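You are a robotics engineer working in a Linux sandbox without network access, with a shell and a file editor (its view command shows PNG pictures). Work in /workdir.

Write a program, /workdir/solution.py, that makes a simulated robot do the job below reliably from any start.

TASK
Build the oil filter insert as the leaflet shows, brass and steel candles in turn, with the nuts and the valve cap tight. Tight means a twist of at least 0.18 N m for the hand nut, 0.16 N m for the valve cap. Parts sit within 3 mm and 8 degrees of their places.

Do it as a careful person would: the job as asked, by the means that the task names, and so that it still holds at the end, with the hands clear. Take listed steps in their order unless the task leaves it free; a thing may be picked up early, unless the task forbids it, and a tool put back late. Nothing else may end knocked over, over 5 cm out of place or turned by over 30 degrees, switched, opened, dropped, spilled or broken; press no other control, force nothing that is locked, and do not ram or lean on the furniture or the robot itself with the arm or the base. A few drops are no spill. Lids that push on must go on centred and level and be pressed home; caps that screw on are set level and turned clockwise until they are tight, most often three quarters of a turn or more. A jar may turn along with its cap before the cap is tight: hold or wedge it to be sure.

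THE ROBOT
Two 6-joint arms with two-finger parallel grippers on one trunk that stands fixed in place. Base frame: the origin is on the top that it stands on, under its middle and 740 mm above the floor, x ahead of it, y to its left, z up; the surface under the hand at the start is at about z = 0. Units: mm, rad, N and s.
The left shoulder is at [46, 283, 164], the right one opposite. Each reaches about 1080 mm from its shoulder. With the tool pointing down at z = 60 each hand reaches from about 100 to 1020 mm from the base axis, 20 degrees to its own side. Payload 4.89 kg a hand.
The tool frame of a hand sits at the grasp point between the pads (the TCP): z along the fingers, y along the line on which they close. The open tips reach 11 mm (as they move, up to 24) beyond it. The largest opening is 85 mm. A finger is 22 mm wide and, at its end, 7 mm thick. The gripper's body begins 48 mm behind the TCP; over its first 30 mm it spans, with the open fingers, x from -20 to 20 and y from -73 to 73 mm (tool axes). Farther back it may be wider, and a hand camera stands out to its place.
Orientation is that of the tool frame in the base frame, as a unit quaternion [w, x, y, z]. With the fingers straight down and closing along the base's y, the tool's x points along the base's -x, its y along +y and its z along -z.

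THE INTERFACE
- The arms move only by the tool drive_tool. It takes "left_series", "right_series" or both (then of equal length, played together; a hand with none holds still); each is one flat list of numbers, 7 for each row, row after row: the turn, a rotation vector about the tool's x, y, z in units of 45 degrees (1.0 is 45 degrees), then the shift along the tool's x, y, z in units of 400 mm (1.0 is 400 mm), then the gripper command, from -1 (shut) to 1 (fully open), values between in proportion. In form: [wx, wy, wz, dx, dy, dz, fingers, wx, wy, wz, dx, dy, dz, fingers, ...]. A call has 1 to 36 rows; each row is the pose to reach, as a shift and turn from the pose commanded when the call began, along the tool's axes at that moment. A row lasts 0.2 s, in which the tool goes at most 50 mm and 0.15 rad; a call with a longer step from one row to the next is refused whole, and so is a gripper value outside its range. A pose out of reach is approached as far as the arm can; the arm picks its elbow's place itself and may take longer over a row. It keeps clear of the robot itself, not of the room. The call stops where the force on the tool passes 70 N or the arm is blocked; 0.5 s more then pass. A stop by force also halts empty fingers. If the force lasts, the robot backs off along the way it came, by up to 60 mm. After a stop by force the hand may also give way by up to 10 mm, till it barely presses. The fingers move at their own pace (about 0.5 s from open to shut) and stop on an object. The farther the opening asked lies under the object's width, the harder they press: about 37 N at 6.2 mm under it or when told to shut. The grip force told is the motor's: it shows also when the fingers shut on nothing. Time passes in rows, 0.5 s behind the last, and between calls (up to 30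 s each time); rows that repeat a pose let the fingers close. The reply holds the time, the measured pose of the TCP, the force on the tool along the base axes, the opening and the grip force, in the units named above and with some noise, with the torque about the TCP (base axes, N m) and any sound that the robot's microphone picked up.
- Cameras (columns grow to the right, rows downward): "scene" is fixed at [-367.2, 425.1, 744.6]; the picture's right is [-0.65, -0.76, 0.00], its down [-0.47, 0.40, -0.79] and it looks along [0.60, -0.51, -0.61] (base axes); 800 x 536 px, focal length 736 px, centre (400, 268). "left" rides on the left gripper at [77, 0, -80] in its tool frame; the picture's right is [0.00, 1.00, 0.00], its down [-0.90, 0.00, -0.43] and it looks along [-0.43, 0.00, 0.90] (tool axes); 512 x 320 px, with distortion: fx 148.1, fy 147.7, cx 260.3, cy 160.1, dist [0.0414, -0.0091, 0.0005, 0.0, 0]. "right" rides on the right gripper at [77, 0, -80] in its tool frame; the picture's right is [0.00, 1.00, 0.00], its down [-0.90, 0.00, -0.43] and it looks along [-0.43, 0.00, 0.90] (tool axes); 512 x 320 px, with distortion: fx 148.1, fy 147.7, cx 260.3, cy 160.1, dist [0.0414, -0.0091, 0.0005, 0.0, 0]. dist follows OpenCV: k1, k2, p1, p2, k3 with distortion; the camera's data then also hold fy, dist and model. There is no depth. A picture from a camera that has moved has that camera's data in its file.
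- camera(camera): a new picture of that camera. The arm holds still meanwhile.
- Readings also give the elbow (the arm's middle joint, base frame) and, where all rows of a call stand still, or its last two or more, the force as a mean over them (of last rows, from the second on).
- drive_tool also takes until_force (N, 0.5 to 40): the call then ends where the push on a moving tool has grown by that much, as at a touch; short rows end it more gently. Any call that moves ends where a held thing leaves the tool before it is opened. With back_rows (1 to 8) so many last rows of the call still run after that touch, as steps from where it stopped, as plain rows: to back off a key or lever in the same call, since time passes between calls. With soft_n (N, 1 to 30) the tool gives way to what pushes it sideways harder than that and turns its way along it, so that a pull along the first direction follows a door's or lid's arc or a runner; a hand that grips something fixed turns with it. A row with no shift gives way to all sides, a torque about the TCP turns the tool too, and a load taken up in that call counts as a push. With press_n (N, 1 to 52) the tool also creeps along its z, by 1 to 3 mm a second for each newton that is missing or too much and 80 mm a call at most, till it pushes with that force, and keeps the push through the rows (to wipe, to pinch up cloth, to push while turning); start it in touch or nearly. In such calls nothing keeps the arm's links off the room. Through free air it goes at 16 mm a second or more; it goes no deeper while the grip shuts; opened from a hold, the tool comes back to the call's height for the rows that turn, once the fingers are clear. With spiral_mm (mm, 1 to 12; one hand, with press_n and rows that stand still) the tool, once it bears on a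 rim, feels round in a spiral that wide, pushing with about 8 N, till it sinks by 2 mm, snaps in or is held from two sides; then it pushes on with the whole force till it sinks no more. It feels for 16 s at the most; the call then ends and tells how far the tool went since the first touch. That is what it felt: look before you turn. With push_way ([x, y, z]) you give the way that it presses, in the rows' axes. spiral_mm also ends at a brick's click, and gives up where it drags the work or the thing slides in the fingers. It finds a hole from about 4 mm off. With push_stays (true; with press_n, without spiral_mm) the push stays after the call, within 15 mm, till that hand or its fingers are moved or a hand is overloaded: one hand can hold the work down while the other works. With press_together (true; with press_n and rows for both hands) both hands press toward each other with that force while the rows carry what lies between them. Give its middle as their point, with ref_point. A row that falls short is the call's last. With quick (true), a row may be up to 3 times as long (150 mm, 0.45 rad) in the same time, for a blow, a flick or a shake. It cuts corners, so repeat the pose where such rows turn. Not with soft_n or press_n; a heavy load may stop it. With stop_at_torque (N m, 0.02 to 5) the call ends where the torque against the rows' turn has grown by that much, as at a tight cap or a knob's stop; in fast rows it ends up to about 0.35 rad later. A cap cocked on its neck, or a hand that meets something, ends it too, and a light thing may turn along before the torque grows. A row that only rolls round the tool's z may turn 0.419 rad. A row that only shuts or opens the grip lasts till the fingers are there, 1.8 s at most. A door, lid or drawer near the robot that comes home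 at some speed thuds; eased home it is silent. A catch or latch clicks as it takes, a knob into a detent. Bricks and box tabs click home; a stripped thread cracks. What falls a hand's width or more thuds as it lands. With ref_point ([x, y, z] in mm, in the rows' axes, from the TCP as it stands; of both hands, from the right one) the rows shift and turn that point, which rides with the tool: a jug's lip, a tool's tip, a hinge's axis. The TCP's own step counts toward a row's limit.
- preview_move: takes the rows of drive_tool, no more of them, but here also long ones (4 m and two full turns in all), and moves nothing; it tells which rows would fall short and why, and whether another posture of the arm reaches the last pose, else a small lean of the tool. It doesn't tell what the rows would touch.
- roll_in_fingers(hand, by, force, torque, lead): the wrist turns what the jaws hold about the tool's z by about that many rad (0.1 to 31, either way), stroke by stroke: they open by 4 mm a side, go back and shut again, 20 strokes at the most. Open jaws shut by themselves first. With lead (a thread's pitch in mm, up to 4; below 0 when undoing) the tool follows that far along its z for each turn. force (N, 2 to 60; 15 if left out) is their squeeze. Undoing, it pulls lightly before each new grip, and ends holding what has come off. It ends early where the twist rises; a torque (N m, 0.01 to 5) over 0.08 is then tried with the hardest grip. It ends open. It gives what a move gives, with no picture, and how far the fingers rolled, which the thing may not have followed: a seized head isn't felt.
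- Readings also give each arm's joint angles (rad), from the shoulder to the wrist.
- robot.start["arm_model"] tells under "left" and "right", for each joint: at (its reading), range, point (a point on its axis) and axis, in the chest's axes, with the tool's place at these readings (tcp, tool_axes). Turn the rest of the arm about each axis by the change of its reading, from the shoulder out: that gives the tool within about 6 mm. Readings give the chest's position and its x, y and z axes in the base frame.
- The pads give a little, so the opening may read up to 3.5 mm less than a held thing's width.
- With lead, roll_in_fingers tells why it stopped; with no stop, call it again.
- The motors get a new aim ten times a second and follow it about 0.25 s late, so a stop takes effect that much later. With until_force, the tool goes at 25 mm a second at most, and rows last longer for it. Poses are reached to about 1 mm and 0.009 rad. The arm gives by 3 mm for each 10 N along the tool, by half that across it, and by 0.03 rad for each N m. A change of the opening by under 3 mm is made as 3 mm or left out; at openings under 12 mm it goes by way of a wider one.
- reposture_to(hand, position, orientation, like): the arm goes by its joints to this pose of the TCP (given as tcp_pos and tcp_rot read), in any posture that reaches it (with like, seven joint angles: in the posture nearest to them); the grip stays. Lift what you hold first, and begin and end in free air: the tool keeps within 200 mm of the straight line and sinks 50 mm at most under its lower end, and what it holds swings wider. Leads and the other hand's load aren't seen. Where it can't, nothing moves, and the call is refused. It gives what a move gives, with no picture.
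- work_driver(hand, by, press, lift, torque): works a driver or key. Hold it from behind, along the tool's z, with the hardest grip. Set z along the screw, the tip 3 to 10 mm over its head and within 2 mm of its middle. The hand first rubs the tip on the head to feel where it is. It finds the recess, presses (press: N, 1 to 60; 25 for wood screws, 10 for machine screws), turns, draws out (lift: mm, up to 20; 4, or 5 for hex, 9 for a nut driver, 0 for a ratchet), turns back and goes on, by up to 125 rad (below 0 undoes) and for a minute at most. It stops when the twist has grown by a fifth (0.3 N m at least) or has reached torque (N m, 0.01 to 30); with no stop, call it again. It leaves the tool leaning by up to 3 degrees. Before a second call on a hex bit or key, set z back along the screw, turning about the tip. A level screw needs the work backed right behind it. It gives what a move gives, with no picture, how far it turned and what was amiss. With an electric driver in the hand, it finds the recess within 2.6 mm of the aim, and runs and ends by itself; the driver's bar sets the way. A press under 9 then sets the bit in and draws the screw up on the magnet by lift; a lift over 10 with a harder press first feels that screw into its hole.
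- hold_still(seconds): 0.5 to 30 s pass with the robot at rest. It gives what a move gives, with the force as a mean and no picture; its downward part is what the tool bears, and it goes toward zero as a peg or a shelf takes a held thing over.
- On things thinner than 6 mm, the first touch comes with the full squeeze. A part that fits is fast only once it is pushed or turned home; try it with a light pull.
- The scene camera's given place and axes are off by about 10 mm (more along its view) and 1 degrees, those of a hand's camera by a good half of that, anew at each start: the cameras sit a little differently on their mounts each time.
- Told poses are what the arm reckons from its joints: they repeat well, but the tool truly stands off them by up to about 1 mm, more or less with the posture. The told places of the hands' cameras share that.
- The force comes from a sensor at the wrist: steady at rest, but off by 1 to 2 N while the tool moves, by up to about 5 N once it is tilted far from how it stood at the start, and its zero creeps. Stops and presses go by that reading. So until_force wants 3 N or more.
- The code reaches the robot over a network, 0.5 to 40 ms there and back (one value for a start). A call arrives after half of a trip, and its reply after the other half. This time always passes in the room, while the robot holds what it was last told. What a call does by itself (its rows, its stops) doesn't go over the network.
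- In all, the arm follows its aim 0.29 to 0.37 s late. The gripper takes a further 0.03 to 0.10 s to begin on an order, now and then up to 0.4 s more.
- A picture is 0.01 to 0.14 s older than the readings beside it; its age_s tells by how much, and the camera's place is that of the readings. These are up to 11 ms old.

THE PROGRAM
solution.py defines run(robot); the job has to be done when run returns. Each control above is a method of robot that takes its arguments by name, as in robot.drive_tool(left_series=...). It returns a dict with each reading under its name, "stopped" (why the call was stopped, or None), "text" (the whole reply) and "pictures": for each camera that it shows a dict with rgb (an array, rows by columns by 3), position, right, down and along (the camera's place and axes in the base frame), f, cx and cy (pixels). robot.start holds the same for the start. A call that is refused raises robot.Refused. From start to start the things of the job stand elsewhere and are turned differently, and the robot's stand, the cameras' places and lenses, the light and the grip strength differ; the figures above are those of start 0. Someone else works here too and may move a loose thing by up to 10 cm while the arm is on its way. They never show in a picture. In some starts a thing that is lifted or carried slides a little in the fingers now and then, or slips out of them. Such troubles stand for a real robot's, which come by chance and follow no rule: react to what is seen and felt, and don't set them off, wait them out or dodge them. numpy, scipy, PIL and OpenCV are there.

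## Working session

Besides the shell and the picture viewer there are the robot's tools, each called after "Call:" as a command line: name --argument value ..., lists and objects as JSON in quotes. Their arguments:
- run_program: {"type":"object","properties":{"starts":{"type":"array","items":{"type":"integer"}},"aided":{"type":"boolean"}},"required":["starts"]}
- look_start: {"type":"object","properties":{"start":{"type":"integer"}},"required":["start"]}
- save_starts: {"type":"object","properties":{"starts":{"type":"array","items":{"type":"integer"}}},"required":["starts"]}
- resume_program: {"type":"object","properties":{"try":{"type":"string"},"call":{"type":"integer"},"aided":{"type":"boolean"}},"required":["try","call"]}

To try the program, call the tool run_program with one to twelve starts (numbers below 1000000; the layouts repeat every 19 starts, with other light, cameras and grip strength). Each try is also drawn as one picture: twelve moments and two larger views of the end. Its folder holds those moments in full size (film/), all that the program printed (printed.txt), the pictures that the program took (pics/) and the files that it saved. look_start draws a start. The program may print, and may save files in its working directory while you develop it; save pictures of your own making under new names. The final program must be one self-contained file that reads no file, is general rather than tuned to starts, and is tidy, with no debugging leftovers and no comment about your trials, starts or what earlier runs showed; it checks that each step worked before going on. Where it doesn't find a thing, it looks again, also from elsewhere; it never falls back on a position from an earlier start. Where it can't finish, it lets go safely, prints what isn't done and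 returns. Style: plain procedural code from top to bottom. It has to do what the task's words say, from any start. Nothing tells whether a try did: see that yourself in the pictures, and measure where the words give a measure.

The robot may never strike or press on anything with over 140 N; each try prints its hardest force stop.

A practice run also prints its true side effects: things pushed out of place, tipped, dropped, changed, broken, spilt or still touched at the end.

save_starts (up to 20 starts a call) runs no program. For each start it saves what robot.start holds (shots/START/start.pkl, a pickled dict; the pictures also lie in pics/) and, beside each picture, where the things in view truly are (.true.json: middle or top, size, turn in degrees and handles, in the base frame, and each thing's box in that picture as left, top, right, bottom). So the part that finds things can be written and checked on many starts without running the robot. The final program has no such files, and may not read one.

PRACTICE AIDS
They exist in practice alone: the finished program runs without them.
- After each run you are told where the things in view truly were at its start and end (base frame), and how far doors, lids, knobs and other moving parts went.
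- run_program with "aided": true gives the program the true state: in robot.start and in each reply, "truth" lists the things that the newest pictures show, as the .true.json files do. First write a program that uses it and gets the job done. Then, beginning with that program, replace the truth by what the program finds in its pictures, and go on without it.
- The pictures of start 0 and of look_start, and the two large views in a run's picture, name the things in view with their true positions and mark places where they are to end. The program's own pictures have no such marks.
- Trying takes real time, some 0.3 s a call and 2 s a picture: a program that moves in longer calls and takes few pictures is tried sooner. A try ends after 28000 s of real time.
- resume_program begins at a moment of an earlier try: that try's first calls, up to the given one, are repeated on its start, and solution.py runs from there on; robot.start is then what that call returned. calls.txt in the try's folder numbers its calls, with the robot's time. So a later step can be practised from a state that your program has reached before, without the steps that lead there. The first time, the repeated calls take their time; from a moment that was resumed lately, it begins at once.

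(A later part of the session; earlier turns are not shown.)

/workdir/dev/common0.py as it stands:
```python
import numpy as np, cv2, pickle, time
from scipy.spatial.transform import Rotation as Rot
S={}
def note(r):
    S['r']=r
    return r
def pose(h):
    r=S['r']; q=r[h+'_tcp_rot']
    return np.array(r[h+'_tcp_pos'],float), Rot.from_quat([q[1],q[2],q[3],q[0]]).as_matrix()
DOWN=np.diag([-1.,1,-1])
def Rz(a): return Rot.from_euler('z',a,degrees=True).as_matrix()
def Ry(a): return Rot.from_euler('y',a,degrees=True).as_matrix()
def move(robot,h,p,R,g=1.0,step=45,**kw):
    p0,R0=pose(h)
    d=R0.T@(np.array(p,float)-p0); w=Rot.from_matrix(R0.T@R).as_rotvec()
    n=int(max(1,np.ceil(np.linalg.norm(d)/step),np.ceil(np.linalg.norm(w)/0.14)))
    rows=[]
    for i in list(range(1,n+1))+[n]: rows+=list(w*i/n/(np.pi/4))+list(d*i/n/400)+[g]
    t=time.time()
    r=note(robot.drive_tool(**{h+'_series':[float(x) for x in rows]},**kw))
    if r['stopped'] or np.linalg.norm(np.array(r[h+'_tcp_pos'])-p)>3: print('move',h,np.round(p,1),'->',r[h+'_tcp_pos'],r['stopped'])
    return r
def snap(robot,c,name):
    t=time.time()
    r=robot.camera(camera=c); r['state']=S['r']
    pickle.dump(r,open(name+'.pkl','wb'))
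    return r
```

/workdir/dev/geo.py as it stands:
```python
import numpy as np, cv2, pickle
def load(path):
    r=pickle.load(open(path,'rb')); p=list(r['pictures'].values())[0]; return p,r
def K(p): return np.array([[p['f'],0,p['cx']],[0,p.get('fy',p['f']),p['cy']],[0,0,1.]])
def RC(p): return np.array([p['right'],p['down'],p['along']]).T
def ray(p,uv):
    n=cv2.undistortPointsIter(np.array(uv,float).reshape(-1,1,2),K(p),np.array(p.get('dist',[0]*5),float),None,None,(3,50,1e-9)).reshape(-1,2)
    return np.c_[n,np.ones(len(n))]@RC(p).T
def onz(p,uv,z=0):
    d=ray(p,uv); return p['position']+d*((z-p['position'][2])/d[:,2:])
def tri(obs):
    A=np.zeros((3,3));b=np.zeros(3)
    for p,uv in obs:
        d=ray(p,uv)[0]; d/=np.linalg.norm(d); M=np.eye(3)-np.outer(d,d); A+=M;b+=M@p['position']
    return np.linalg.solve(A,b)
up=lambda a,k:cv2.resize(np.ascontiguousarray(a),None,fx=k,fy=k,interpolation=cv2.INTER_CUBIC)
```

View /workdir/dev/v1.png

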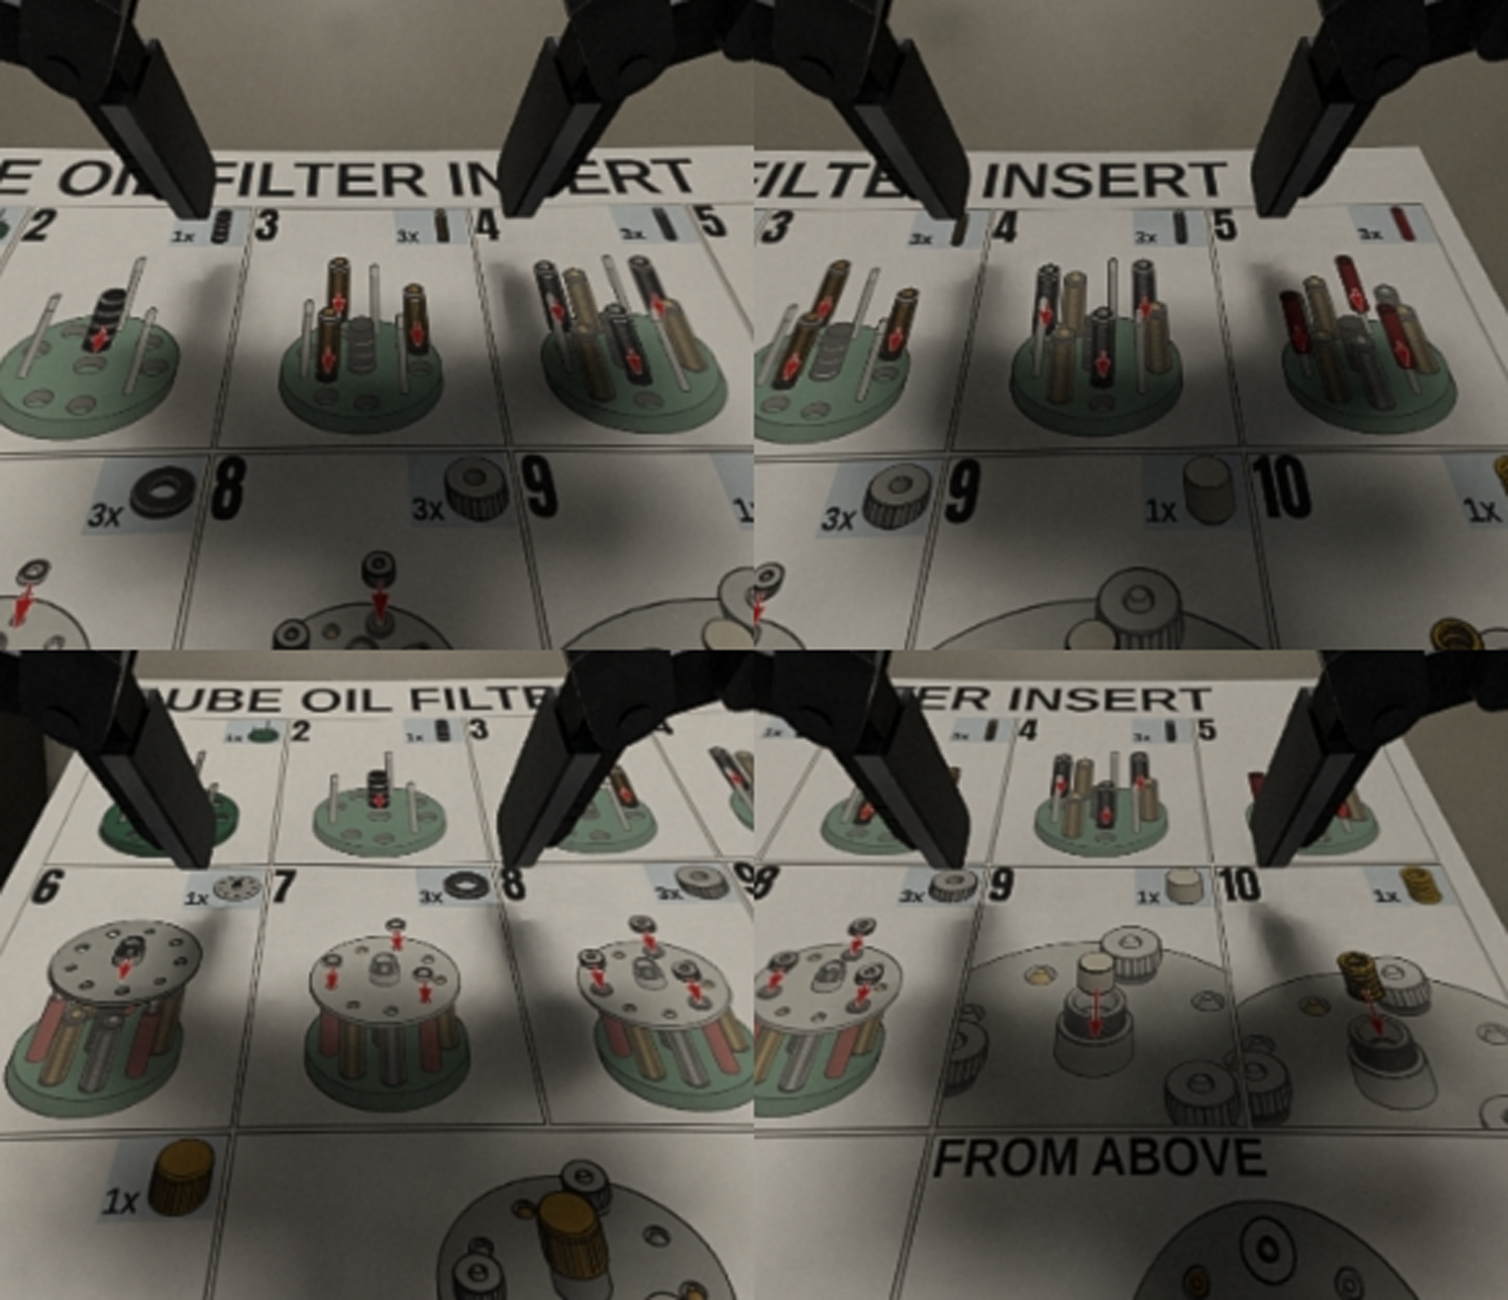

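View /workdir/dev/v2.png

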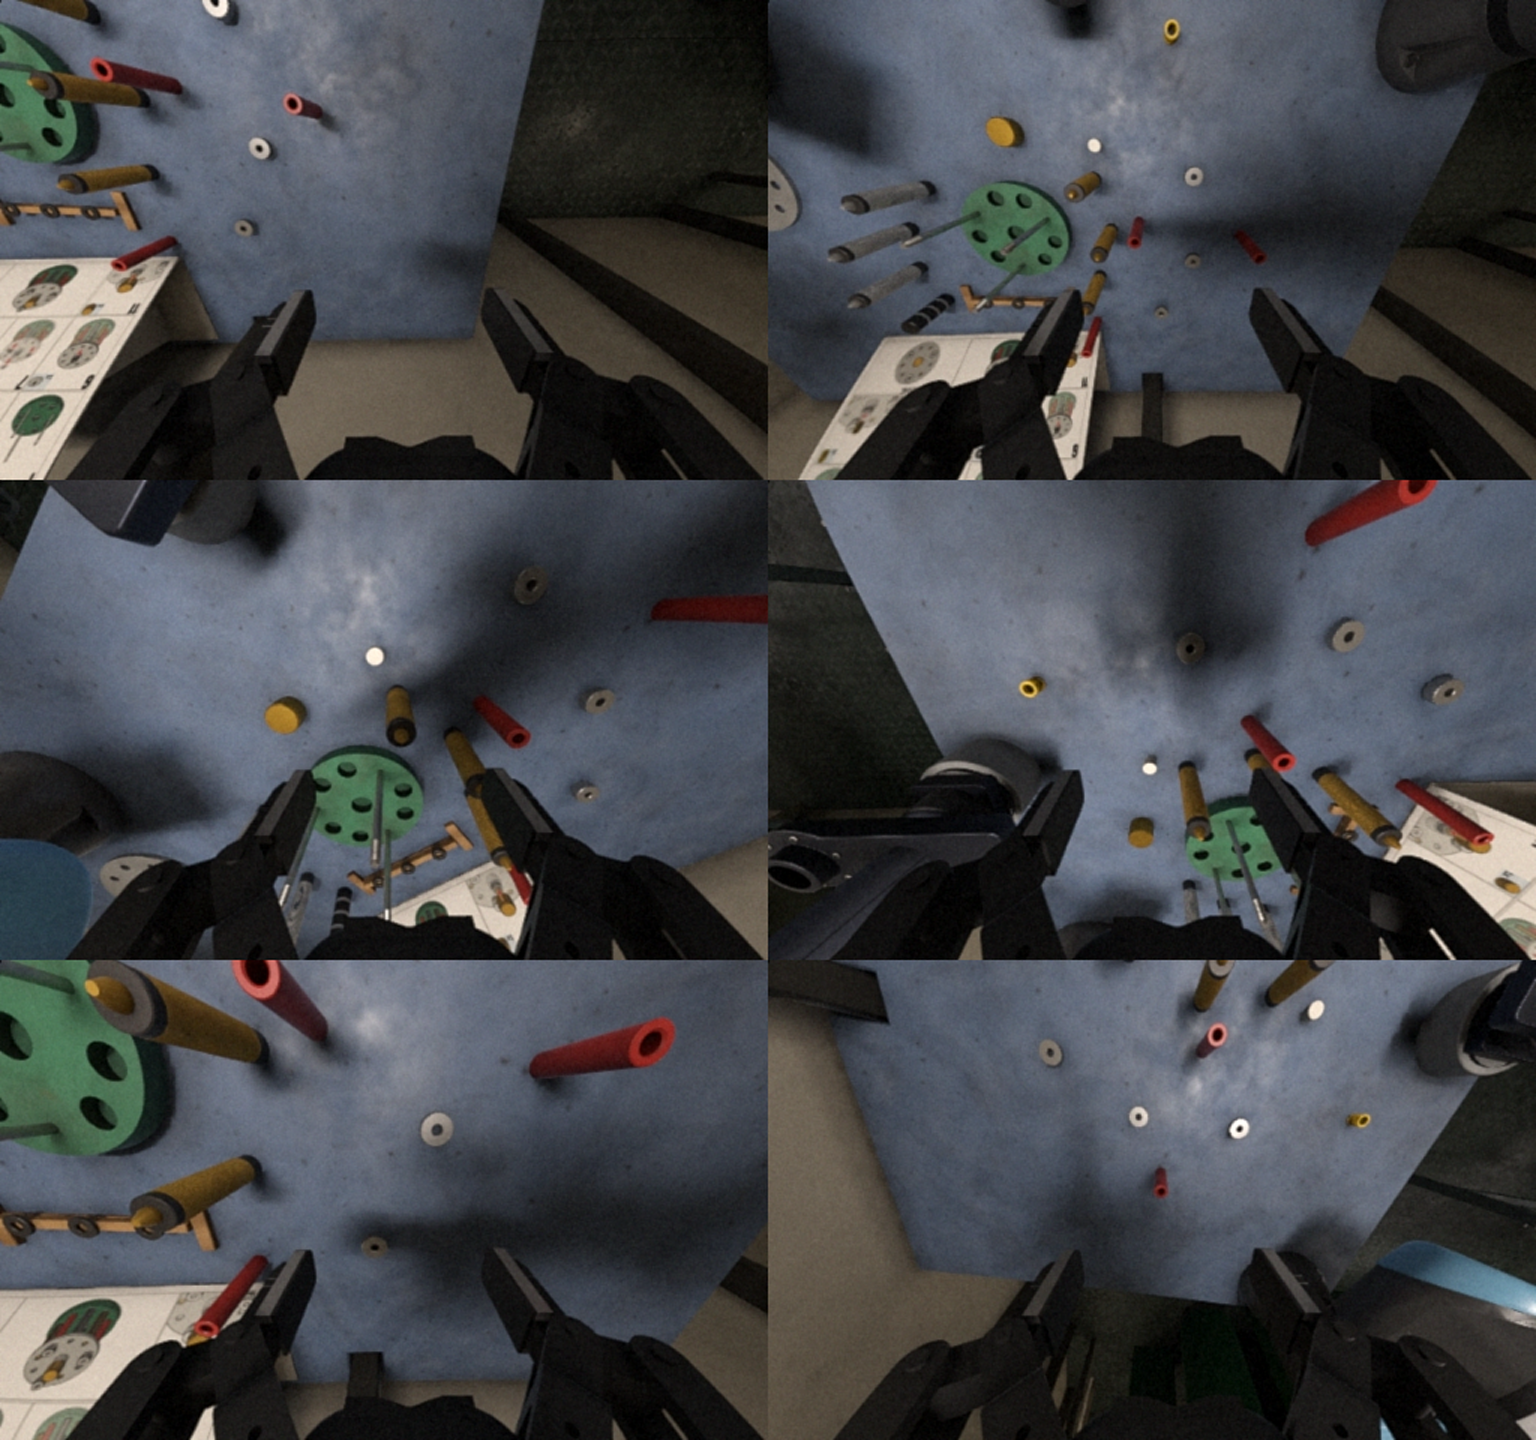

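```bash
cd /workdir; python3 -c "
import sys; sys.path.insert(0,'dev')
from geo import *
L=lambda n:load(f'runs/005_start0/{n}.pkl')[0]['rgb'][:,:,::-1]
cv2.imwrite('dev/v1.png',np.vstack([np.hstack([up(L('b1')[0:170,160:370],3.6),up(L('b4')[0:170,160:370],3.6)]),np.hstack([up(L('p4')[0:170,120:330],3.6),up(L('p5')[40:210,160:370],3.6)])]))
"
```

```text
(no output)
```

View /workdir/dev/v1.png

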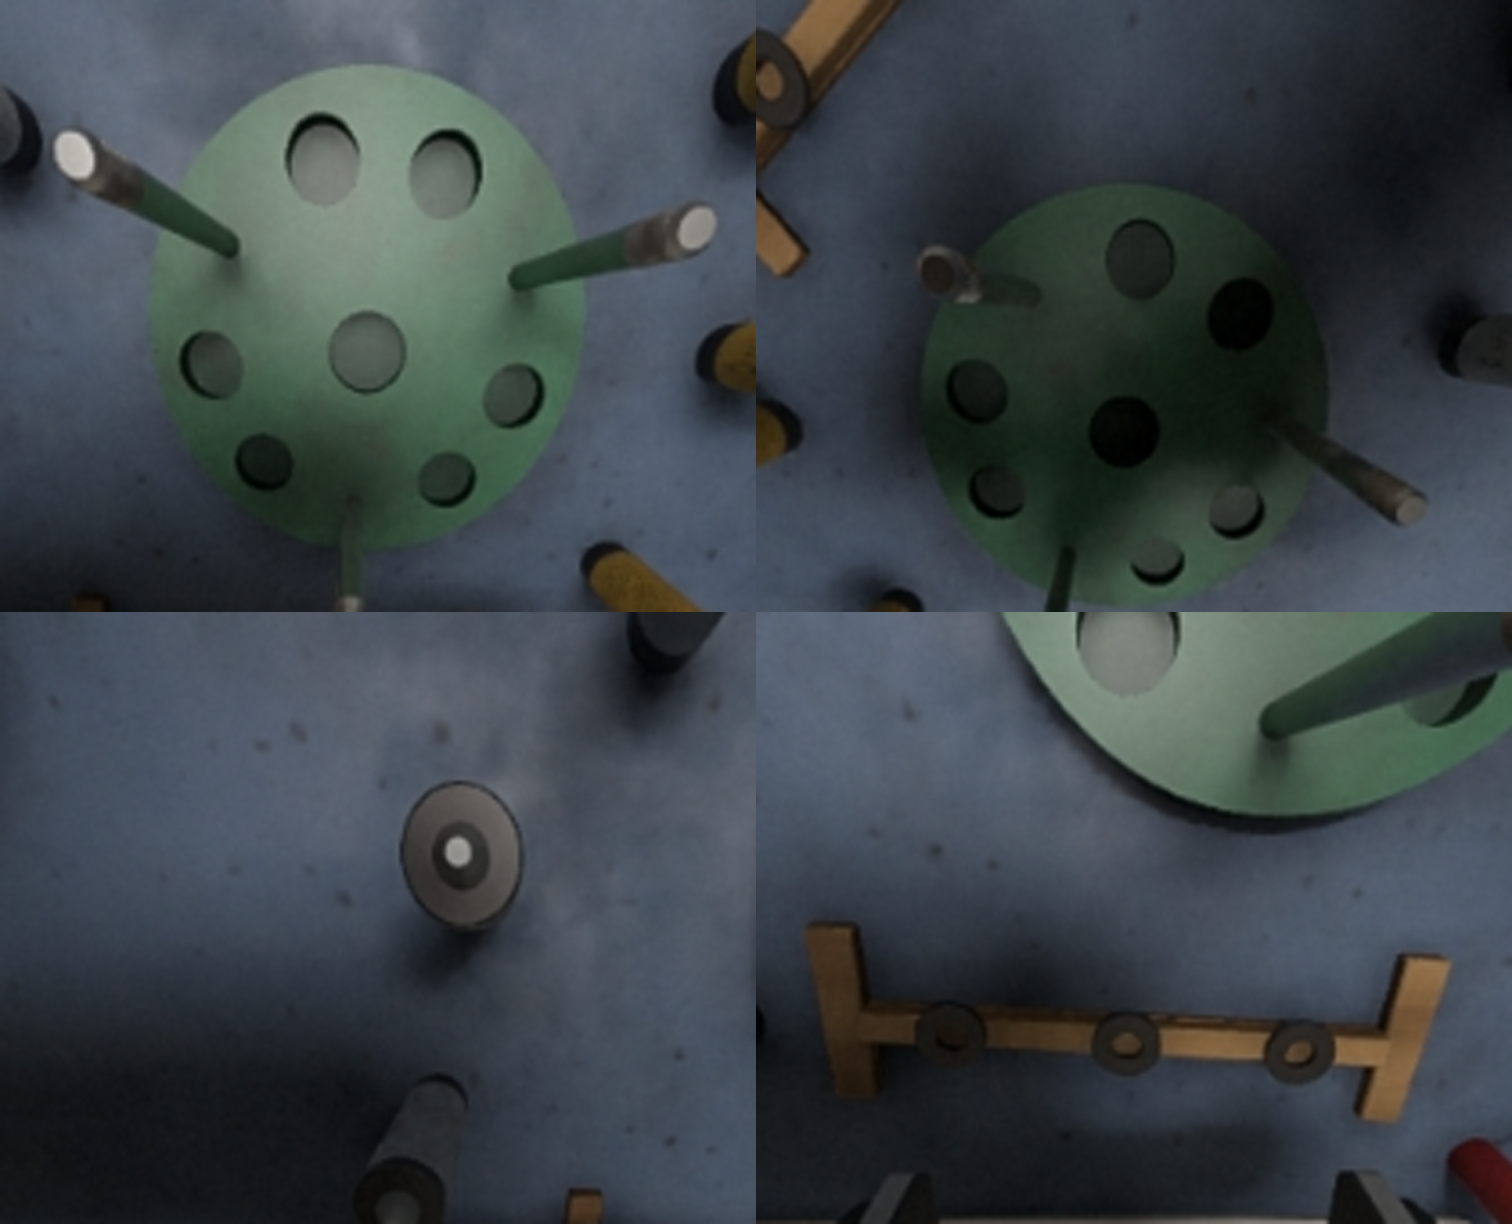

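```bash
cd /workdir; cat > dev/fit.py <<'EOF'
import numpy as np, cv2
from scipy.spatial.transform import Rotation as Rot
from geo import *
def cam(p,cal):
    R=RC(p); U,_,Vt=np.linalg.svd(R); R=U@Vt
    return p['position']+R@cal[:3], R@Rot.from_rotvec(cal[3:6]/100).as_matrix()
def proj(p,cal,P):
    C,R=cam(p,cal); q=(P-C)@R; x=q[:,0]/q[:,2]; y=q[:,1]/q[:,2]
    k1,k2,p1,p2,k3=p['dist']; r2=x*x+y*y; g=1+r2*(k1+r2*(k2+r2*k3))
    return np.c_[p['f']*(x*g+2*p1*x*y+p2*(r2+2*x*x))+p['cx'], p['fy']*(y*g+p1*(r2+2*y*y)+2*p2*x*y)+p['cy']]
def circle(c,r,n=40):
    a=np.arange(n)*2*np.pi/n
    return np.c_[c[0]+r*np.cos(a),c[1]+r*np.sin(a),np.full(n,c[2])], np.c_[-np.sin(a),np.cos(a),0*a]
def search(p,uv,nrm,k):
    if 'f32' not in p: p['f32']=np.sqrt(p['rgb'].astype(np.float32)+4)*16
    s=np.arange(-k-0.75,k+0.76,0.25)
    X=(uv[:,None,:]+s[None,:,None]*nrm[:,None,:]).astype(np.float32)
    t=np.c_[-nrm[:,1],nrm[:,0]][:,None,:].astype(np.float32)
    I=sum(cv2.remap(p['f32'],X+d*t,None,cv2.INTER_CUBIC,borderMode=cv2.BORDER_REPLICATE) for d in(-.7,0,.7))/3
    G=np.linalg.norm(I[:,4:]-I[:,:-4],axis=2); s=s[2:-2]
    j=np.argmax(G[:,1:-1]*np.exp(-.5*(s[1:-1]/k)**2),1)+1; i=np.arange(len(j))
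    a,b,c=G[i,j-1],G[i,j],G[i,j+1]
    off=s[j]+0.25*np.clip(0.5*(a-c)/np.minimum(a-2*b+c,-1e-6),-1,1)
    ok=(uv[:,0]>3)&(uv[:,0]<508)&(uv[:,1]>3)&(uv[:,1]<190)
    return off,np.where(ok,np.minimum(b/20,1),0)
def fit(pics,model,x0,free,ranges=(6,4,3,2,1.5,1.5,1.2,1.2),prior=None):
    """x[:6] is the camera's offset; model(x,C) -> points, tangents."""
    x=np.array(x0,float); free=np.array(free)
    for k in ranges:
        Js=[];rs=[];ws=[]
        for p in pics:
            def f(x):
                P,T=model(x,cam(p,x)[0],p); return proj(p,x,P),P,T
            uv,P,T=f(x); t=proj(p,x,P+.1*T)-uv; t/=np.linalg.norm(t,axis=1)[:,None]; n=np.c_[-t[:,1],t[:,0]]
            off,w=search(p,uv,n,k)
            J=np.stack([((f(x+0.01*np.eye(len(x))[i])[0]-uv)*n).sum(1)/0.01 for i in free],1)
            Js.append(J);rs.append(off);ws.append(w)
        J=np.vstack(Js);r=np.concatenate(rs);w0=np.concatenate(ws); d=np.zeros(len(free))
        for it in range(8):
            e=r-J@d; w=w0/(1+(e/(0.2*k))**2)
            H=J.T@(J*w[:,None])+1e-3*np.eye(len(free)); d=np.linalg.solve(H,J.T@(w*r))
        x[free]+=d
    return x,np.sqrt(np.diag(np.linalg.inv(H)))*.3,[float(np.median(abs(a[b>.3]))) for a,b in zip(rs,ws)]
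def draw(p,x,model,box,k=4):
    im=up(p['rgb'][:,:,::-1],k); P,T=model(x,cam(p,x)[0],p)
    for u in proj(p,x,P): cv2.circle(im,(int((u[0]+.5)*k),int((u[1]+.5)*k)),1,(0,255,255),-1)
    return im[box[1]*k:box[3]*k,box[0]*k:box[2]*k]
EOF
cat > dev/m1.py <<'EOF'
from fit import *
np.set_printoptions(precision=2,suppress=True,linewidth=150)
pics=[load(f'../runs/005_start0/b{k}.pkl')[0] for k in range(8)]
# cal6, x,y,yaw, ztop,R,ring,rs,rc,zstud,rstud,ringstud, gap
def model(x,C,p,studs=True):
    bx,by,yaw,z,R,ring,rs,rc,zs,rt,rg,gap=x[6:]
    L=[circle((bx,by,z),R,90),circle((bx,by,z),rc,24)]
    for i in range(3):
        for g in(-gap,gap):
            a=np.radians(yaw+120*i+g); L.append(circle((bx+ring*np.cos(a),by+ring*np.sin(a),z),rs,24))
        a=np.radians(yaw+120*i)
        if studs: L.append(circle((bx+rg*np.cos(a),by+rg*np.sin(a),zs),rt,16))
    return np.vstack([l[0] for l in L]),np.vstack([l[1] for l in L])
if __name__=='__main__':
    x0=[0]*6+[309,-119,-6,20,75,57,12,14,127,3,57,40]
    m0=lambda x,C,p:model(x,C,p,False)
    x,sd,res=fit(pics,m0,x0,[0,1,2,3,4,5,6,7,8],(8,8,6,6,4,3)); print(x,res)
    x,sd,res=fit(pics,m0,x,list(range(9))+[10,11,12,13,17],(4,3,2,2,1.5,1.2,1.2)); print(x,sd,res)
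    x,sd,res=fit(pics,model,x,[14,15,16],(4,3,2,2)); print(x,sd,res)
    x,sd,res=fit(pics,model,x,[i for i in range(18) if i!=14],(2,1.5,1.2,1.2,1.2)); print(x,sd,res)
    np.save('x1.npy',x)
    cv2.imwrite('v1.png',np.vstack([np.hstack([draw(pics[i],x,model,(165,10,365,190),3) for i in r]) for r in((0,1),(4,7))]))
EOF
cd dev; python3 m1.py
```

```text
[  -3.52   -6.93    1.33   -1.48    0.17    0.91  310.88 -118.49   -5.73   20.     75.     57.     12.     14.    127.      3.     57.     40.  ] [0.7187306135892868, 0.7368816747330129, 0.5581273771822453, 0.7820618422701955, 0.8390771709382534, 0.4837147705256939, 0.7778615895658731, 0.7998865656554699]
[  -3.41   -5.15    0.62   -0.79    0.09    0.95  310.79 -118.47   -5.76   20.     76.16   55.98   11.23   13.45  127.      3.     57.     40.  ] [0.17 0.16 0.2  0.06 0.06 0.14 0.02 0.02 0.08 0.08 0.06 0.02 0.04 0.02] [0.1757793210446834, 0.12804891541600227, 0.152734962105751, 0.12520307302474976, 0.12813041806221004, 0.17889818847179417, 0.11993948370218277, 0.13475497364997868]
[  -3.41   -5.15    0.62   -0.79    0.09    0.95  310.79 -118.47   -5.76   20.     76.16   55.98   11.23   13.45  125.06    2.85   56.19   40.  ] [0.07 0.02 0.03] [0.17794549465179443, 0.15091122686862946, 0.17170388251543045, 0.13090938329696655, 0.15246351435780525, 0.195022352039814, 0.15699947625398636, 0.15154604613780975]
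[  -3.08   -5.04    1.01   -0.68   -0.01    0.8   310.75 -118.45   -5.7    19.77   76.11   55.95   11.22   13.43  125.06    2.84   55.97   40.  ] [0.06 0.06 0.13 0.04 0.04 0.08 0.01 0.01 0.05 0.21 0.08 0.06 0.02 0.04 0.02 0.07 0.02] [0.19293656200170517, 0.13342320919036865, 0.17662734612822528, 0.12736115679144855, 0.14101284444332118, 0.21074839234352116, 0.12945451140403752, 0.1328044638037682]
```

View /workdir/dev/v1.png

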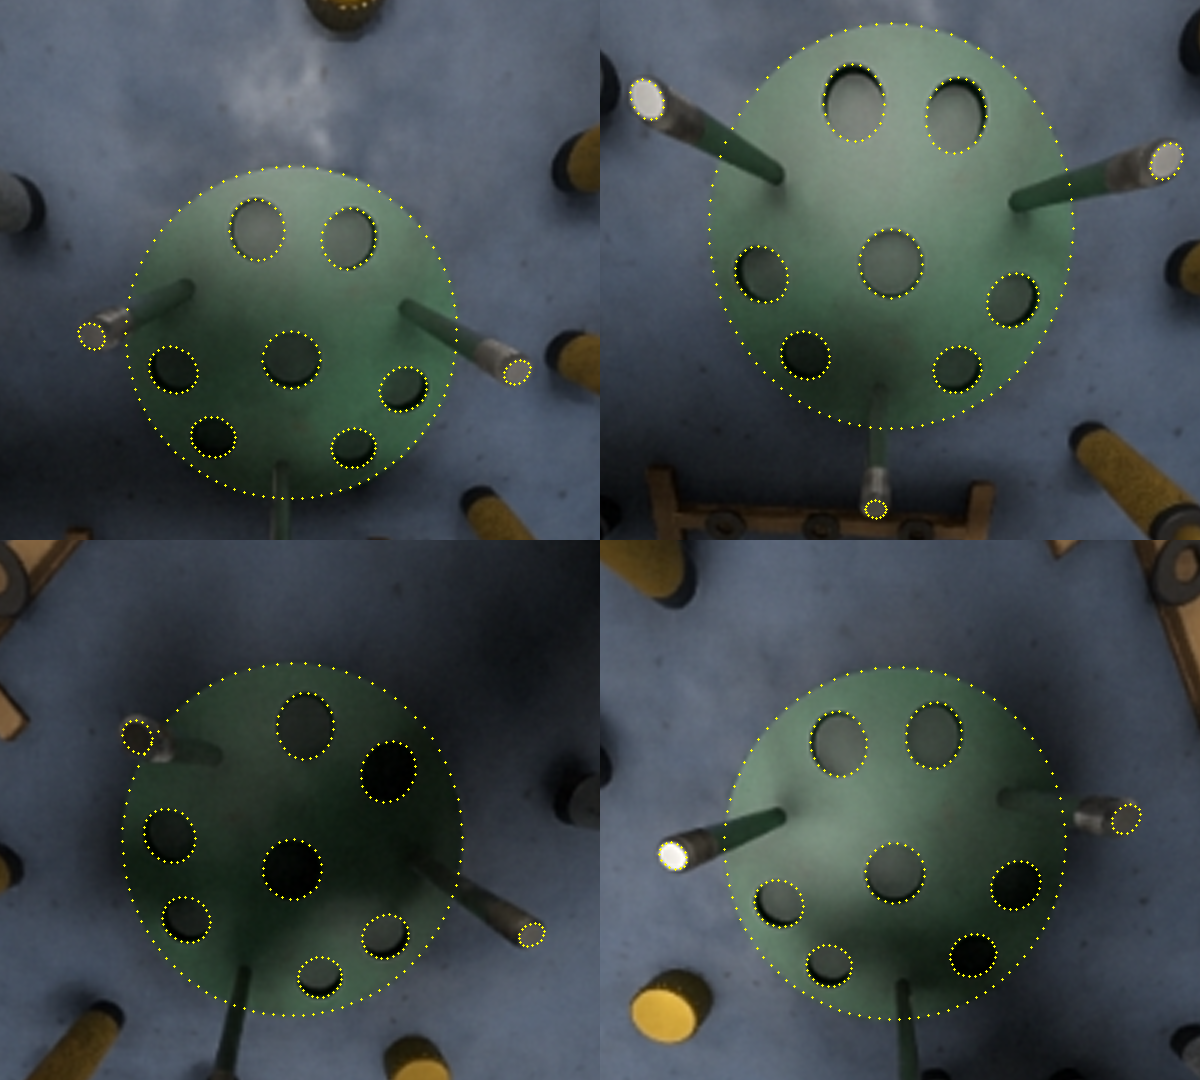

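```bash
cd /workdir; cat dev/common0.py > solution.py; cat >> solution.py <<'EOF'
def rel(robot,h,d,g=1.0,n=1,hold=0,w=(0,0,0),**kw):
    rows=[]
    for i in list(range(1,n+1))+[n]*hold: rows+=[x*i/n/(np.pi/4) for x in w]+[x*i/n/400 for x in d]+[g]
    r=note(robot.drive_tool(**{h+'_series':rows},**kw))
    p,R=pose(h)
    print(d,g,n,hold,'->',p,np.round(Rot.from_matrix(R@DOWN).as_rotvec()*1000,0),r[h+'_width'],r[h+'_wrist_force'],r['stopped'],r['clock'])
    return r
def run(robot):
    note(robot.start); h='left'
    move(robot,h,[450,380,100],DOWN); print(pose(h)[0])
    for k in range(3): rel(robot,h,(0,0,0))
    for k in range(4): rel(robot,h,(0.3,0,0))
    for k in range(3): rel(robot,h,(0,-0.5,0))
    for k in range(2): rel(robot,h,(0,0,0),w=(0.003,0,0))
    rel(robot,h,(0,0,0),w=(-0.006,0,0))
    for k in range(2):
        rel(robot,h,(0,100,0),n=3); rel(robot,h,(0,0,0)); rel(robot,h,(0,-100,0),n=3,hold=1); rel(robot,h,(0,0,0))
    for g in(1,0.2,-0.2,-0.4,-0.6):
        rel(robot,h,(0,0,0),g); move(robot,h,[450,380,35],DOWN,g)
        r=rel(robot,h,(0,0,30),g,n=6,until_force=4); rel(robot,h,(0,0,0),g,hold=2); move(robot,h,[450,380,50],DOWN,g)
    print(r['text'])
    r=robot.preview_move(left_series=[0,0,0,0.3,0,0,1, 0,0,0,0.8,0,0,1]); print(r)
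    r=robot.preview_move(left_series=[0,0,0,0.1,0,0,1]); print(r)
    r=robot.preview_move(left_series=[0,0,4.2,0.1,0,0,1,0,0,0,-2,0,0,1]); print(r)
EOF
```

```text
(no output)
```

Call:
run_program --starts '[0]'

```text
start 0: the program ran to its end; ended at 55 s after 50 calls; force stops 0; side effects: none; picture: runs/006_start0/film.png
truly, at the start (base frame, mm): filter base middle [309.0, -119.0, 63.0], turned -96.0 degrees; magnet core middle [448.0, -292.0, 35.0], turned 142.0 degrees; brass filter candle middle [232.0, 3.0, 50.0], turned -91.0 degrees; steel filter candle middle [307.0, -290.0, 50.0], turned -99.0 degrees; brass filter candle middle [312.0, 20.0, 50.0], turned -65.0 degrees; steel filter candle middle [244.0, -238.0, 50.0], turned -105.0 degrees; brass filter candle middle [401.0, -8.0, 50.0], turned -94.0 degrees; steel filter candle middle [378.0, -308.0, 50.0], turned -68.0 degrees; spacer tube middle [508.0, -26.0, 39.0], turned -118.0 degrees; thick washer middle [455.0, -104.0, 16.0], turned -93.0 degrees; spacer tube middle [300.0, 65.0, 39.0], turned -61.0 degrees; thick washer middle [452.0, -159.0, 16.0], turned -93.0 degrees; spacer tube middle [325.0, 232.0, 39.0], turned -96.0 degrees; thick washer middle [449.0, -213.0, 16.0], turned -93.0 degrees; filter top plate middle [256.0, -448.0, 17.0], turned 154.0 degrees; valve poppet middle [186.0, 13.0, 8.0], turned -67.0 degrees
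truly, at the end (base frame, mm): filter base middle [309.0, -119.0, 63.0], turned -96.0 degrees; magnet core middle [448.0, -292.0, 35.0], turned 142.0 degrees; brass filter candle middle [232.0, 3.0, 50.0], turned -91.0 degrees; steel filter candle middle [307.0, -290.0, 50.0], turned -99.0 degrees; brass filter candle middle [312.0, 20.0, 50.0], turned -65.0 degrees; steel filter candle middle [244.0, -238.0, 50.0], turned -105.0 degrees; brass filter candle middle [401.0, -8.0, 50.0], turned -94.0 degrees; steel filter candle middle [378.0, -308.0, 50.0], turned -68.0 degrees; spacer tube middle [508.0, -26.0, 39.0], turned -118.0 degrees; thick washer middle [455.0, -104.0, 16.0], turned -93.0 degrees; spacer tube middle [300.0, 65.0, 39.0], turned -61.0 degrees; thick washer middle [452.0, -159.0, 16.0], turned -93.0 degrees; spacer tube middle [325.0, 232.0, 39.0], turned -96.0 degrees; thick washer middle [449.0, -213.0, 16.0], turned -93.0 degrees; filter top plate middle [256.0, -448.0, 17.0], turned 154.0 degrees; valve poppet middle [186.0, 13.0, 8.0], turned -67.0 degrees
0 -> [450.4 380.5  23.5] [-2.  2.  0.] 25.2 [0.1, 0.4, 1.3] stopped in row 5 (left hand): the force on the tool changed by as much as was asked; the commanded pose now lies on the row's line, as far along as the tool got 46.3
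(0, 0, 0) -0.4 1 2 -> [450.2 380.5  23.5] [-2.  2.  0.] 25.2 [0.2, 0.5, 0.4] None 47.6
(0, 0, 0) -0.6 1 0 -> [449.8 379.2  50.1] [-2. -2.  0.] 17.2 [0.0, 0.4, -0.6] None 49.9
(0, 0, 30) -0.6 6 0 -> [450.6 380.4  24.2] [-2.  0.  0.] 17.2 [-0.4, -0.6, 0.9] stopped in row 5 (left hand): the force on the tool changed by as much as was asked; the commanded pose now lies on the row's line, as far along as the tool got 52.5
(0, 0, 0) -0.6 1 2 -> [450.6 380.4  24.2] [-2. -2.  0.] 17.2 [-0.4, -0.6, 0.6] None 53.8
clock: 52.5
left_tcp_pos: [450.6, 380.4, 24.2]
left_tcp_rot: [0.0, 0.0, 1.0, -0.001]
left_wrist_force: [-0.4, -0.6, 0.9]
left_moment: [0.06, -0.02, 0.02]
left_width: 17.2
left_finger_force: 0.1
left_joint angles: [-0.248, 0.103, 0.0, 2.426, 2.529, 1.569, -0.248]
left_elbow: [103.9, 424.1, 586.9]
right_tcp_pos: [523.4, -202.8, 318.4]
right_tcp_rot: [0.001, 0.002, 1.0, 0.0]
right_wrist_force: [0.0, 0.0, 0.0]
right_moment: [0.0, 0.0, 0.0]
right_width: 85.2
right_finger_force: 0.0
right_joint angles: [0.173, 0.007, 0.0, 1.637, 1.644, 1.571, 0.176]
right_elbow: [61.1, -412.9, 589.0]
left joints allow a turn about the tool's z of: [2.793, -3.316]
chest position: [-0.1, -0.0, 164.0]
chest axes: [[1.0, 0.0, 0.0], [0.0, 1.0, 0.0], [0.0, 0.0, 1.0]]
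stopped in row 5 (left hand): the force on the tool changed by as much as was asked; the commanded pose now lies on the row's line, as far along as the tool got
{'stopped': None, 'text': "left hand would fall short: row 2 (row 2: the arm would meet the robot's body; short by 154.0 mm and 0.0 rad; no clear posture reaches the last pose from here)", 'left hand would fall short': "row 2 (row 2: the arm would meet the robot's body; short by 154.0 mm and 0.0 rad; no clear posture reaches the last pose from here)", 'pictures': {}}
{'stopped': None, 'text': 'every row is in reach', 'every row is in reach': '', 'pictures': {}}
{'stopped': None, 'text': 'left hand would fall short: row 1, 2 (row 1: joint 6 at its end (1 is at the shoulder); short by 6.0 mm and 0.506 rad; no clear posture reaches the last pose from here)', 'left hand would fall short': 'row 1, 2 (row 1: joint 6 at its end (1 is at the shoulder); short by 6.0 mm and 0.506 rad; no clear posture reaches the last pose from here)', 'pictures': {}}
```

```bash
cd /workdir; head -33 runs/006_start0/printed.txt | cut -c1-130
```

```text
[450.2 379.8  99.8]
(0, 0, 0) 1.0 1 0 -> [450.1 379.7  99.8] [-2.  0.  0.] 85.2 [-0.2, 0.0, 0.7] None 3.2
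(0, 0, 0) 1.0 1 0 -> [450.1 379.7  99.8] [-2.  0.  0.] 85.2 [0.2, -0.1, 0.5] None 4.2
(0, 0, 0) 1.0 1 0 -> [450.1 379.7  99.8] [-2.  0.  0.] 85.2 [-0.5, 0.0, 0.4] None 5.1
(0.3, 0, 0) 1.0 1 0 -> [450.1 379.7  99.8] [-2.  0.  0.] 85.2 [-0.3, -0.1, 0.4] None 6.0
(0.3, 0, 0) 1.0 1 0 -> [450.1 379.7  99.8] [-2.  0.  0.] 85.2 [-0.2, -0.3, 0.4] None 6.9
(0.3, 0, 0) 1.0 1 0 -> [450.1 379.7  99.8] [-2.  0.  0.] 85.2 [-0.3, 0.1, 0.7] None 7.8
(0.3, 0, 0) 1.0 1 0 -> [448.6 379.6  99.6] [-2.  0.  0.] 85.2 [0.1, 0.1, 0.6] None 8.8
(0, -0.5, 0) 1.0 1 0 -> [448.6 379.6  99.7] [-2.  0.  0.] 85.2 [0.3, 0.2, 0.5] None 9.7
(0, -0.5, 0) 1.0 1 0 -> [449.3 379.1  99.8] [-2.  0.  0.] 85.2 [0.8, 0.5, 0.4] None 10.6
(0, -0.5, 0) 1.0 1 0 -> [448.7 378.2  99.6] [-2.  0.  0.] 85.2 [0.3, 0.1, 0.5] None 11.5
(0, 0, 0) 1.0 1 0 -> [448.8 378.2  99.6] [-2.  0.  0.] 85.2 [0.3, 0.3, 0.5] None 12.4
(0, 0, 0) 1.0 1 0 -> [448.8 378.2  99.6] [-2.  0.  0.] 85.2 [0.6, 0.3, 0.2] None 13.3
(0, 0, 0) 1.0 1 0 -> [448.8 378.2  99.6] [-2.  0.  0.] 85.2 [0.4, 0.0, 0.5] None 14.2
(0, 100, 0) 1.0 3 0 -> [448.7 478.1  99.7] [-4.  0.  0.] 85.2 [0.3, -0.1, 0.5] None 15.6
(0, 0, 0) 1.0 1 0 -> [448.7 478.1  99.7] [-2.  0.  0.] 85.2 [0.6, 0.0, 0.2] None 16.5
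(0, -100, 0) 1.0 3 1 -> [448.4 378.  100.2] [0. 0. 0.] 85.2 [0.0, 0.8, -0.1] None 18.0
(0, 0, 0) 1.0 1 0 -> [448.4 378.3 100.2] [-2.  0.  0.] 85.2 [0.2, 0.8, -0.5] None 18.9
(0, 100, 0) 1.0 3 0 -> [448.6 478.4 100.1] [-4.  0.  0.] 85.2 [-0.3, 0.8, 0.4] None 20.2
(0, 0, 0) 1.0 1 0 -> [448.6 478.1 100. ] [-2.  0.  0.] 85.2 [-0.3, 0.2, 0.6] None 21.1
(0, -100, 0) 1.0 3 1 -> [449.  378.5  99.7] [0. 0. 0.] 85.2 [0.0, 0.3, 0.6] None 22.6
(0, 0, 0) 1.0 1 0 -> [449.  378.5  99.7] [-2.  0.  0.] 85.2 [0.3, 0.4, 1.1] None 23.6
(0, 0, 0) 1 1 0 -> [449.  378.5  99.7] [-2.  0.  0.] 85.2 [-0.1, 0.6, 0.9] None 24.5
(0, 0, 30) 1 6 0 -> [449.6 379.7  10.6] [-2.  0.  0.] 85.2 [0.2, -0.1, 1.1] stopped in row 6 (left hand): the force on the tool ch
(0, 0, 0) 1 1 2 -> [449.6 379.7  10.6] [-2.  0.  0.] 85.2 [-0.1, -0.3, 0.8] None 29.1
(0, 0, 0) 0.2 1 0 -> [449.9 380.   49.7] [-2.  0.  0.] 51.1 [0.1, -0.3, 0.2] None 31.3
(0, 0, 30) 0.2 6 0 -> [450.1 379.9  20.7] [ 4. -2.  0.] 51.1 [-0.4, 0.8, 0.8] stopped in row 5 (left hand): the force on the tool 
(0, 0, 0) 0.2 1 2 -> [450.1 379.8  20.8] [ 6. -4.  0.] 51.1 [-0.3, 0.1, 0.6] None 35.3
(0, 0, 0) -0.2 1 0 -> [450.8 380.4  49.7] [-2.  4.  0.] 34.4 [0.0, -0.4, -0.4] None 37.6
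(0, 0, 30) -0.2 6 0 -> [450.  380.5  23. ] [-2.  4.  0.] 34.4 [-0.3, -0.3, 0.8] stopped in row 5 (left hand): the force on the too
(0, 0, 0) -0.2 1 2 -> [449.9 380.5  23. ] [-2.  4.  0.] 34.4 [-0.1, -0.4, 0.3] None 41.5
(0, 0, 0) -0.4 1 0 -> [449.2 379.4  49.9] [ 6. -4.  0.] 25.2 [-0.2, 0.2, -0.6] None 43.7
(0, 0, 30) -0.4 6 0 -> [450.4 380.5  23.5] [-2.  2.  0.] 25.2 [0.1, 0.4, 1.3] stopped in row 5 (left hand): the force on the tool 
```

```bash
cd /workdir; cat dev/common0.py > solution.py; cat >> solution.py <<'EOF'
LOG=open('log.txt','w')
def rel(robot,h,d,g=1.0,n=1,hold=0,w=(0,0,0),show=True,**kw):
    rows=[]
    for i in list(range(1,n+1))+[n]*hold: rows+=[x*i/n/(np.pi/4) for x in w]+[x*i/n/400 for x in d]+[g]
    r=note(robot.drive_tool(**{h+'_series':rows},**kw))
    S['c']=S['c']+DOWN@np.array(d,float)
    if show:
        p,R=pose(h)
        print(d,n,hold,'err',np.round(p-S['c'],1),np.round(Rot.from_matrix(R@DOWN).as_rotvec()*1000,0),r[h+'_joint angles'],file=LOG,flush=True)
    return r
def run(robot):
    note(robot.start); h='left'
    move(robot,h,[450,380,100],DOWN); S['c']=np.array([450,380,100.])
    for k in range(8): rel(robot,h,(0,0,-10),show=False); rel(robot,h,(0,0,10),hold=1)
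    for k in range(6): rel(robot,h,(0,0,-10),show=False); rel(robot,h,(0,0,10),n=10,hold=1)
    for k in range(6): rel(robot,h,(0,0,-2),show=False); rel(robot,h,(0,0,2),hold=1)
    for k in range(16): rel(robot,h,(0.25,0,0))
    for k in range(10): rel(robot,h,(0,0,1.0))
    for k in range(6): rel(robot,h,(0.25,0,0),soft_n=5)
EOF
```

```text
(no output)
```

Call:
run_program --starts '[0]'

```text
start 0: the program ran to its end; ended at 83 s after 73 calls; force stops 0; side effects: none; picture: runs/007_start0/film.png
truly, at the start (base frame, mm): filter base middle [309.0, -119.0, 63.0], turned -96.0 degrees; magnet core middle [448.0, -292.0, 35.0], turned 142.0 degrees; brass filter candle middle [232.0, 3.0, 50.0], turned -91.0 degrees; steel filter candle middle [307.0, -290.0, 50.0], turned -99.0 degrees; brass filter candle middle [312.0, 20.0, 50.0], turned -65.0 degrees; steel filter candle middle [244.0, -238.0, 50.0], turned -105.0 degrees; brass filter candle middle [401.0, -8.0, 50.0], turned -94.0 degrees; steel filter candle middle [378.0, -308.0, 50.0], turned -68.0 degrees; spacer tube middle [508.0, -26.0, 39.0], turned -118.0 degrees; thick washer middle [455.0, -104.0, 16.0], turned -93.0 degrees; spacer tube middle [300.0, 65.0, 39.0], turned -61.0 degrees; thick washer middle [452.0, -159.0, 16.0], turned -93.0 degrees; spacer tube middle [325.0, 232.0, 39.0], turned -96.0 degrees; thick washer middle [449.0, -213.0, 16.0], turned -93.0 degrees; filter top plate middle [256.0, -448.0, 17.0], turned 154.0 degrees; valve poppet middle [186.0, 13.0, 8.0], turned -67.0 degrees
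truly, at the end (base frame, mm): filter base middle [309.0, -119.0, 63.0], turned -96.0 degrees; magnet core middle [448.0, -292.0, 35.0], turned 142.0 degrees; brass filter candle middle [232.0, 3.0, 50.0], turned -91.0 degrees; steel filter candle middle [307.0, -290.0, 50.0], turned -99.0 degrees; brass filter candle middle [312.0, 20.0, 50.0], turned -65.0 degrees; steel filter candle middle [244.0, -238.0, 50.0], turned -105.0 degrees; brass filter candle middle [401.0, -8.0, 50.0], turned -94.0 degrees; steel filter candle middle [378.0, -308.0, 50.0], turned -68.0 degrees; spacer tube middle [508.0, -26.0, 39.0], turned -118.0 degrees; thick washer middle [455.0, -104.0, 16.0], turned -93.0 degrees; spacer tube middle [300.0, 65.0, 39.0], turned -61.0 degrees; thick washer middle [452.0, -159.0, 16.0], turned -93.0 degrees; spacer tube middle [325.0, 232.0, 39.0], turned -96.0 degrees; thick washer middle [449.0, -213.0, 16.0], turned -93.0 degrees; filter top plate middle [256.0, -448.0, 17.0], turned 154.0 degrees; valve poppet middle [186.0, 13.0, 8.0], turned -67.0 degrees
```

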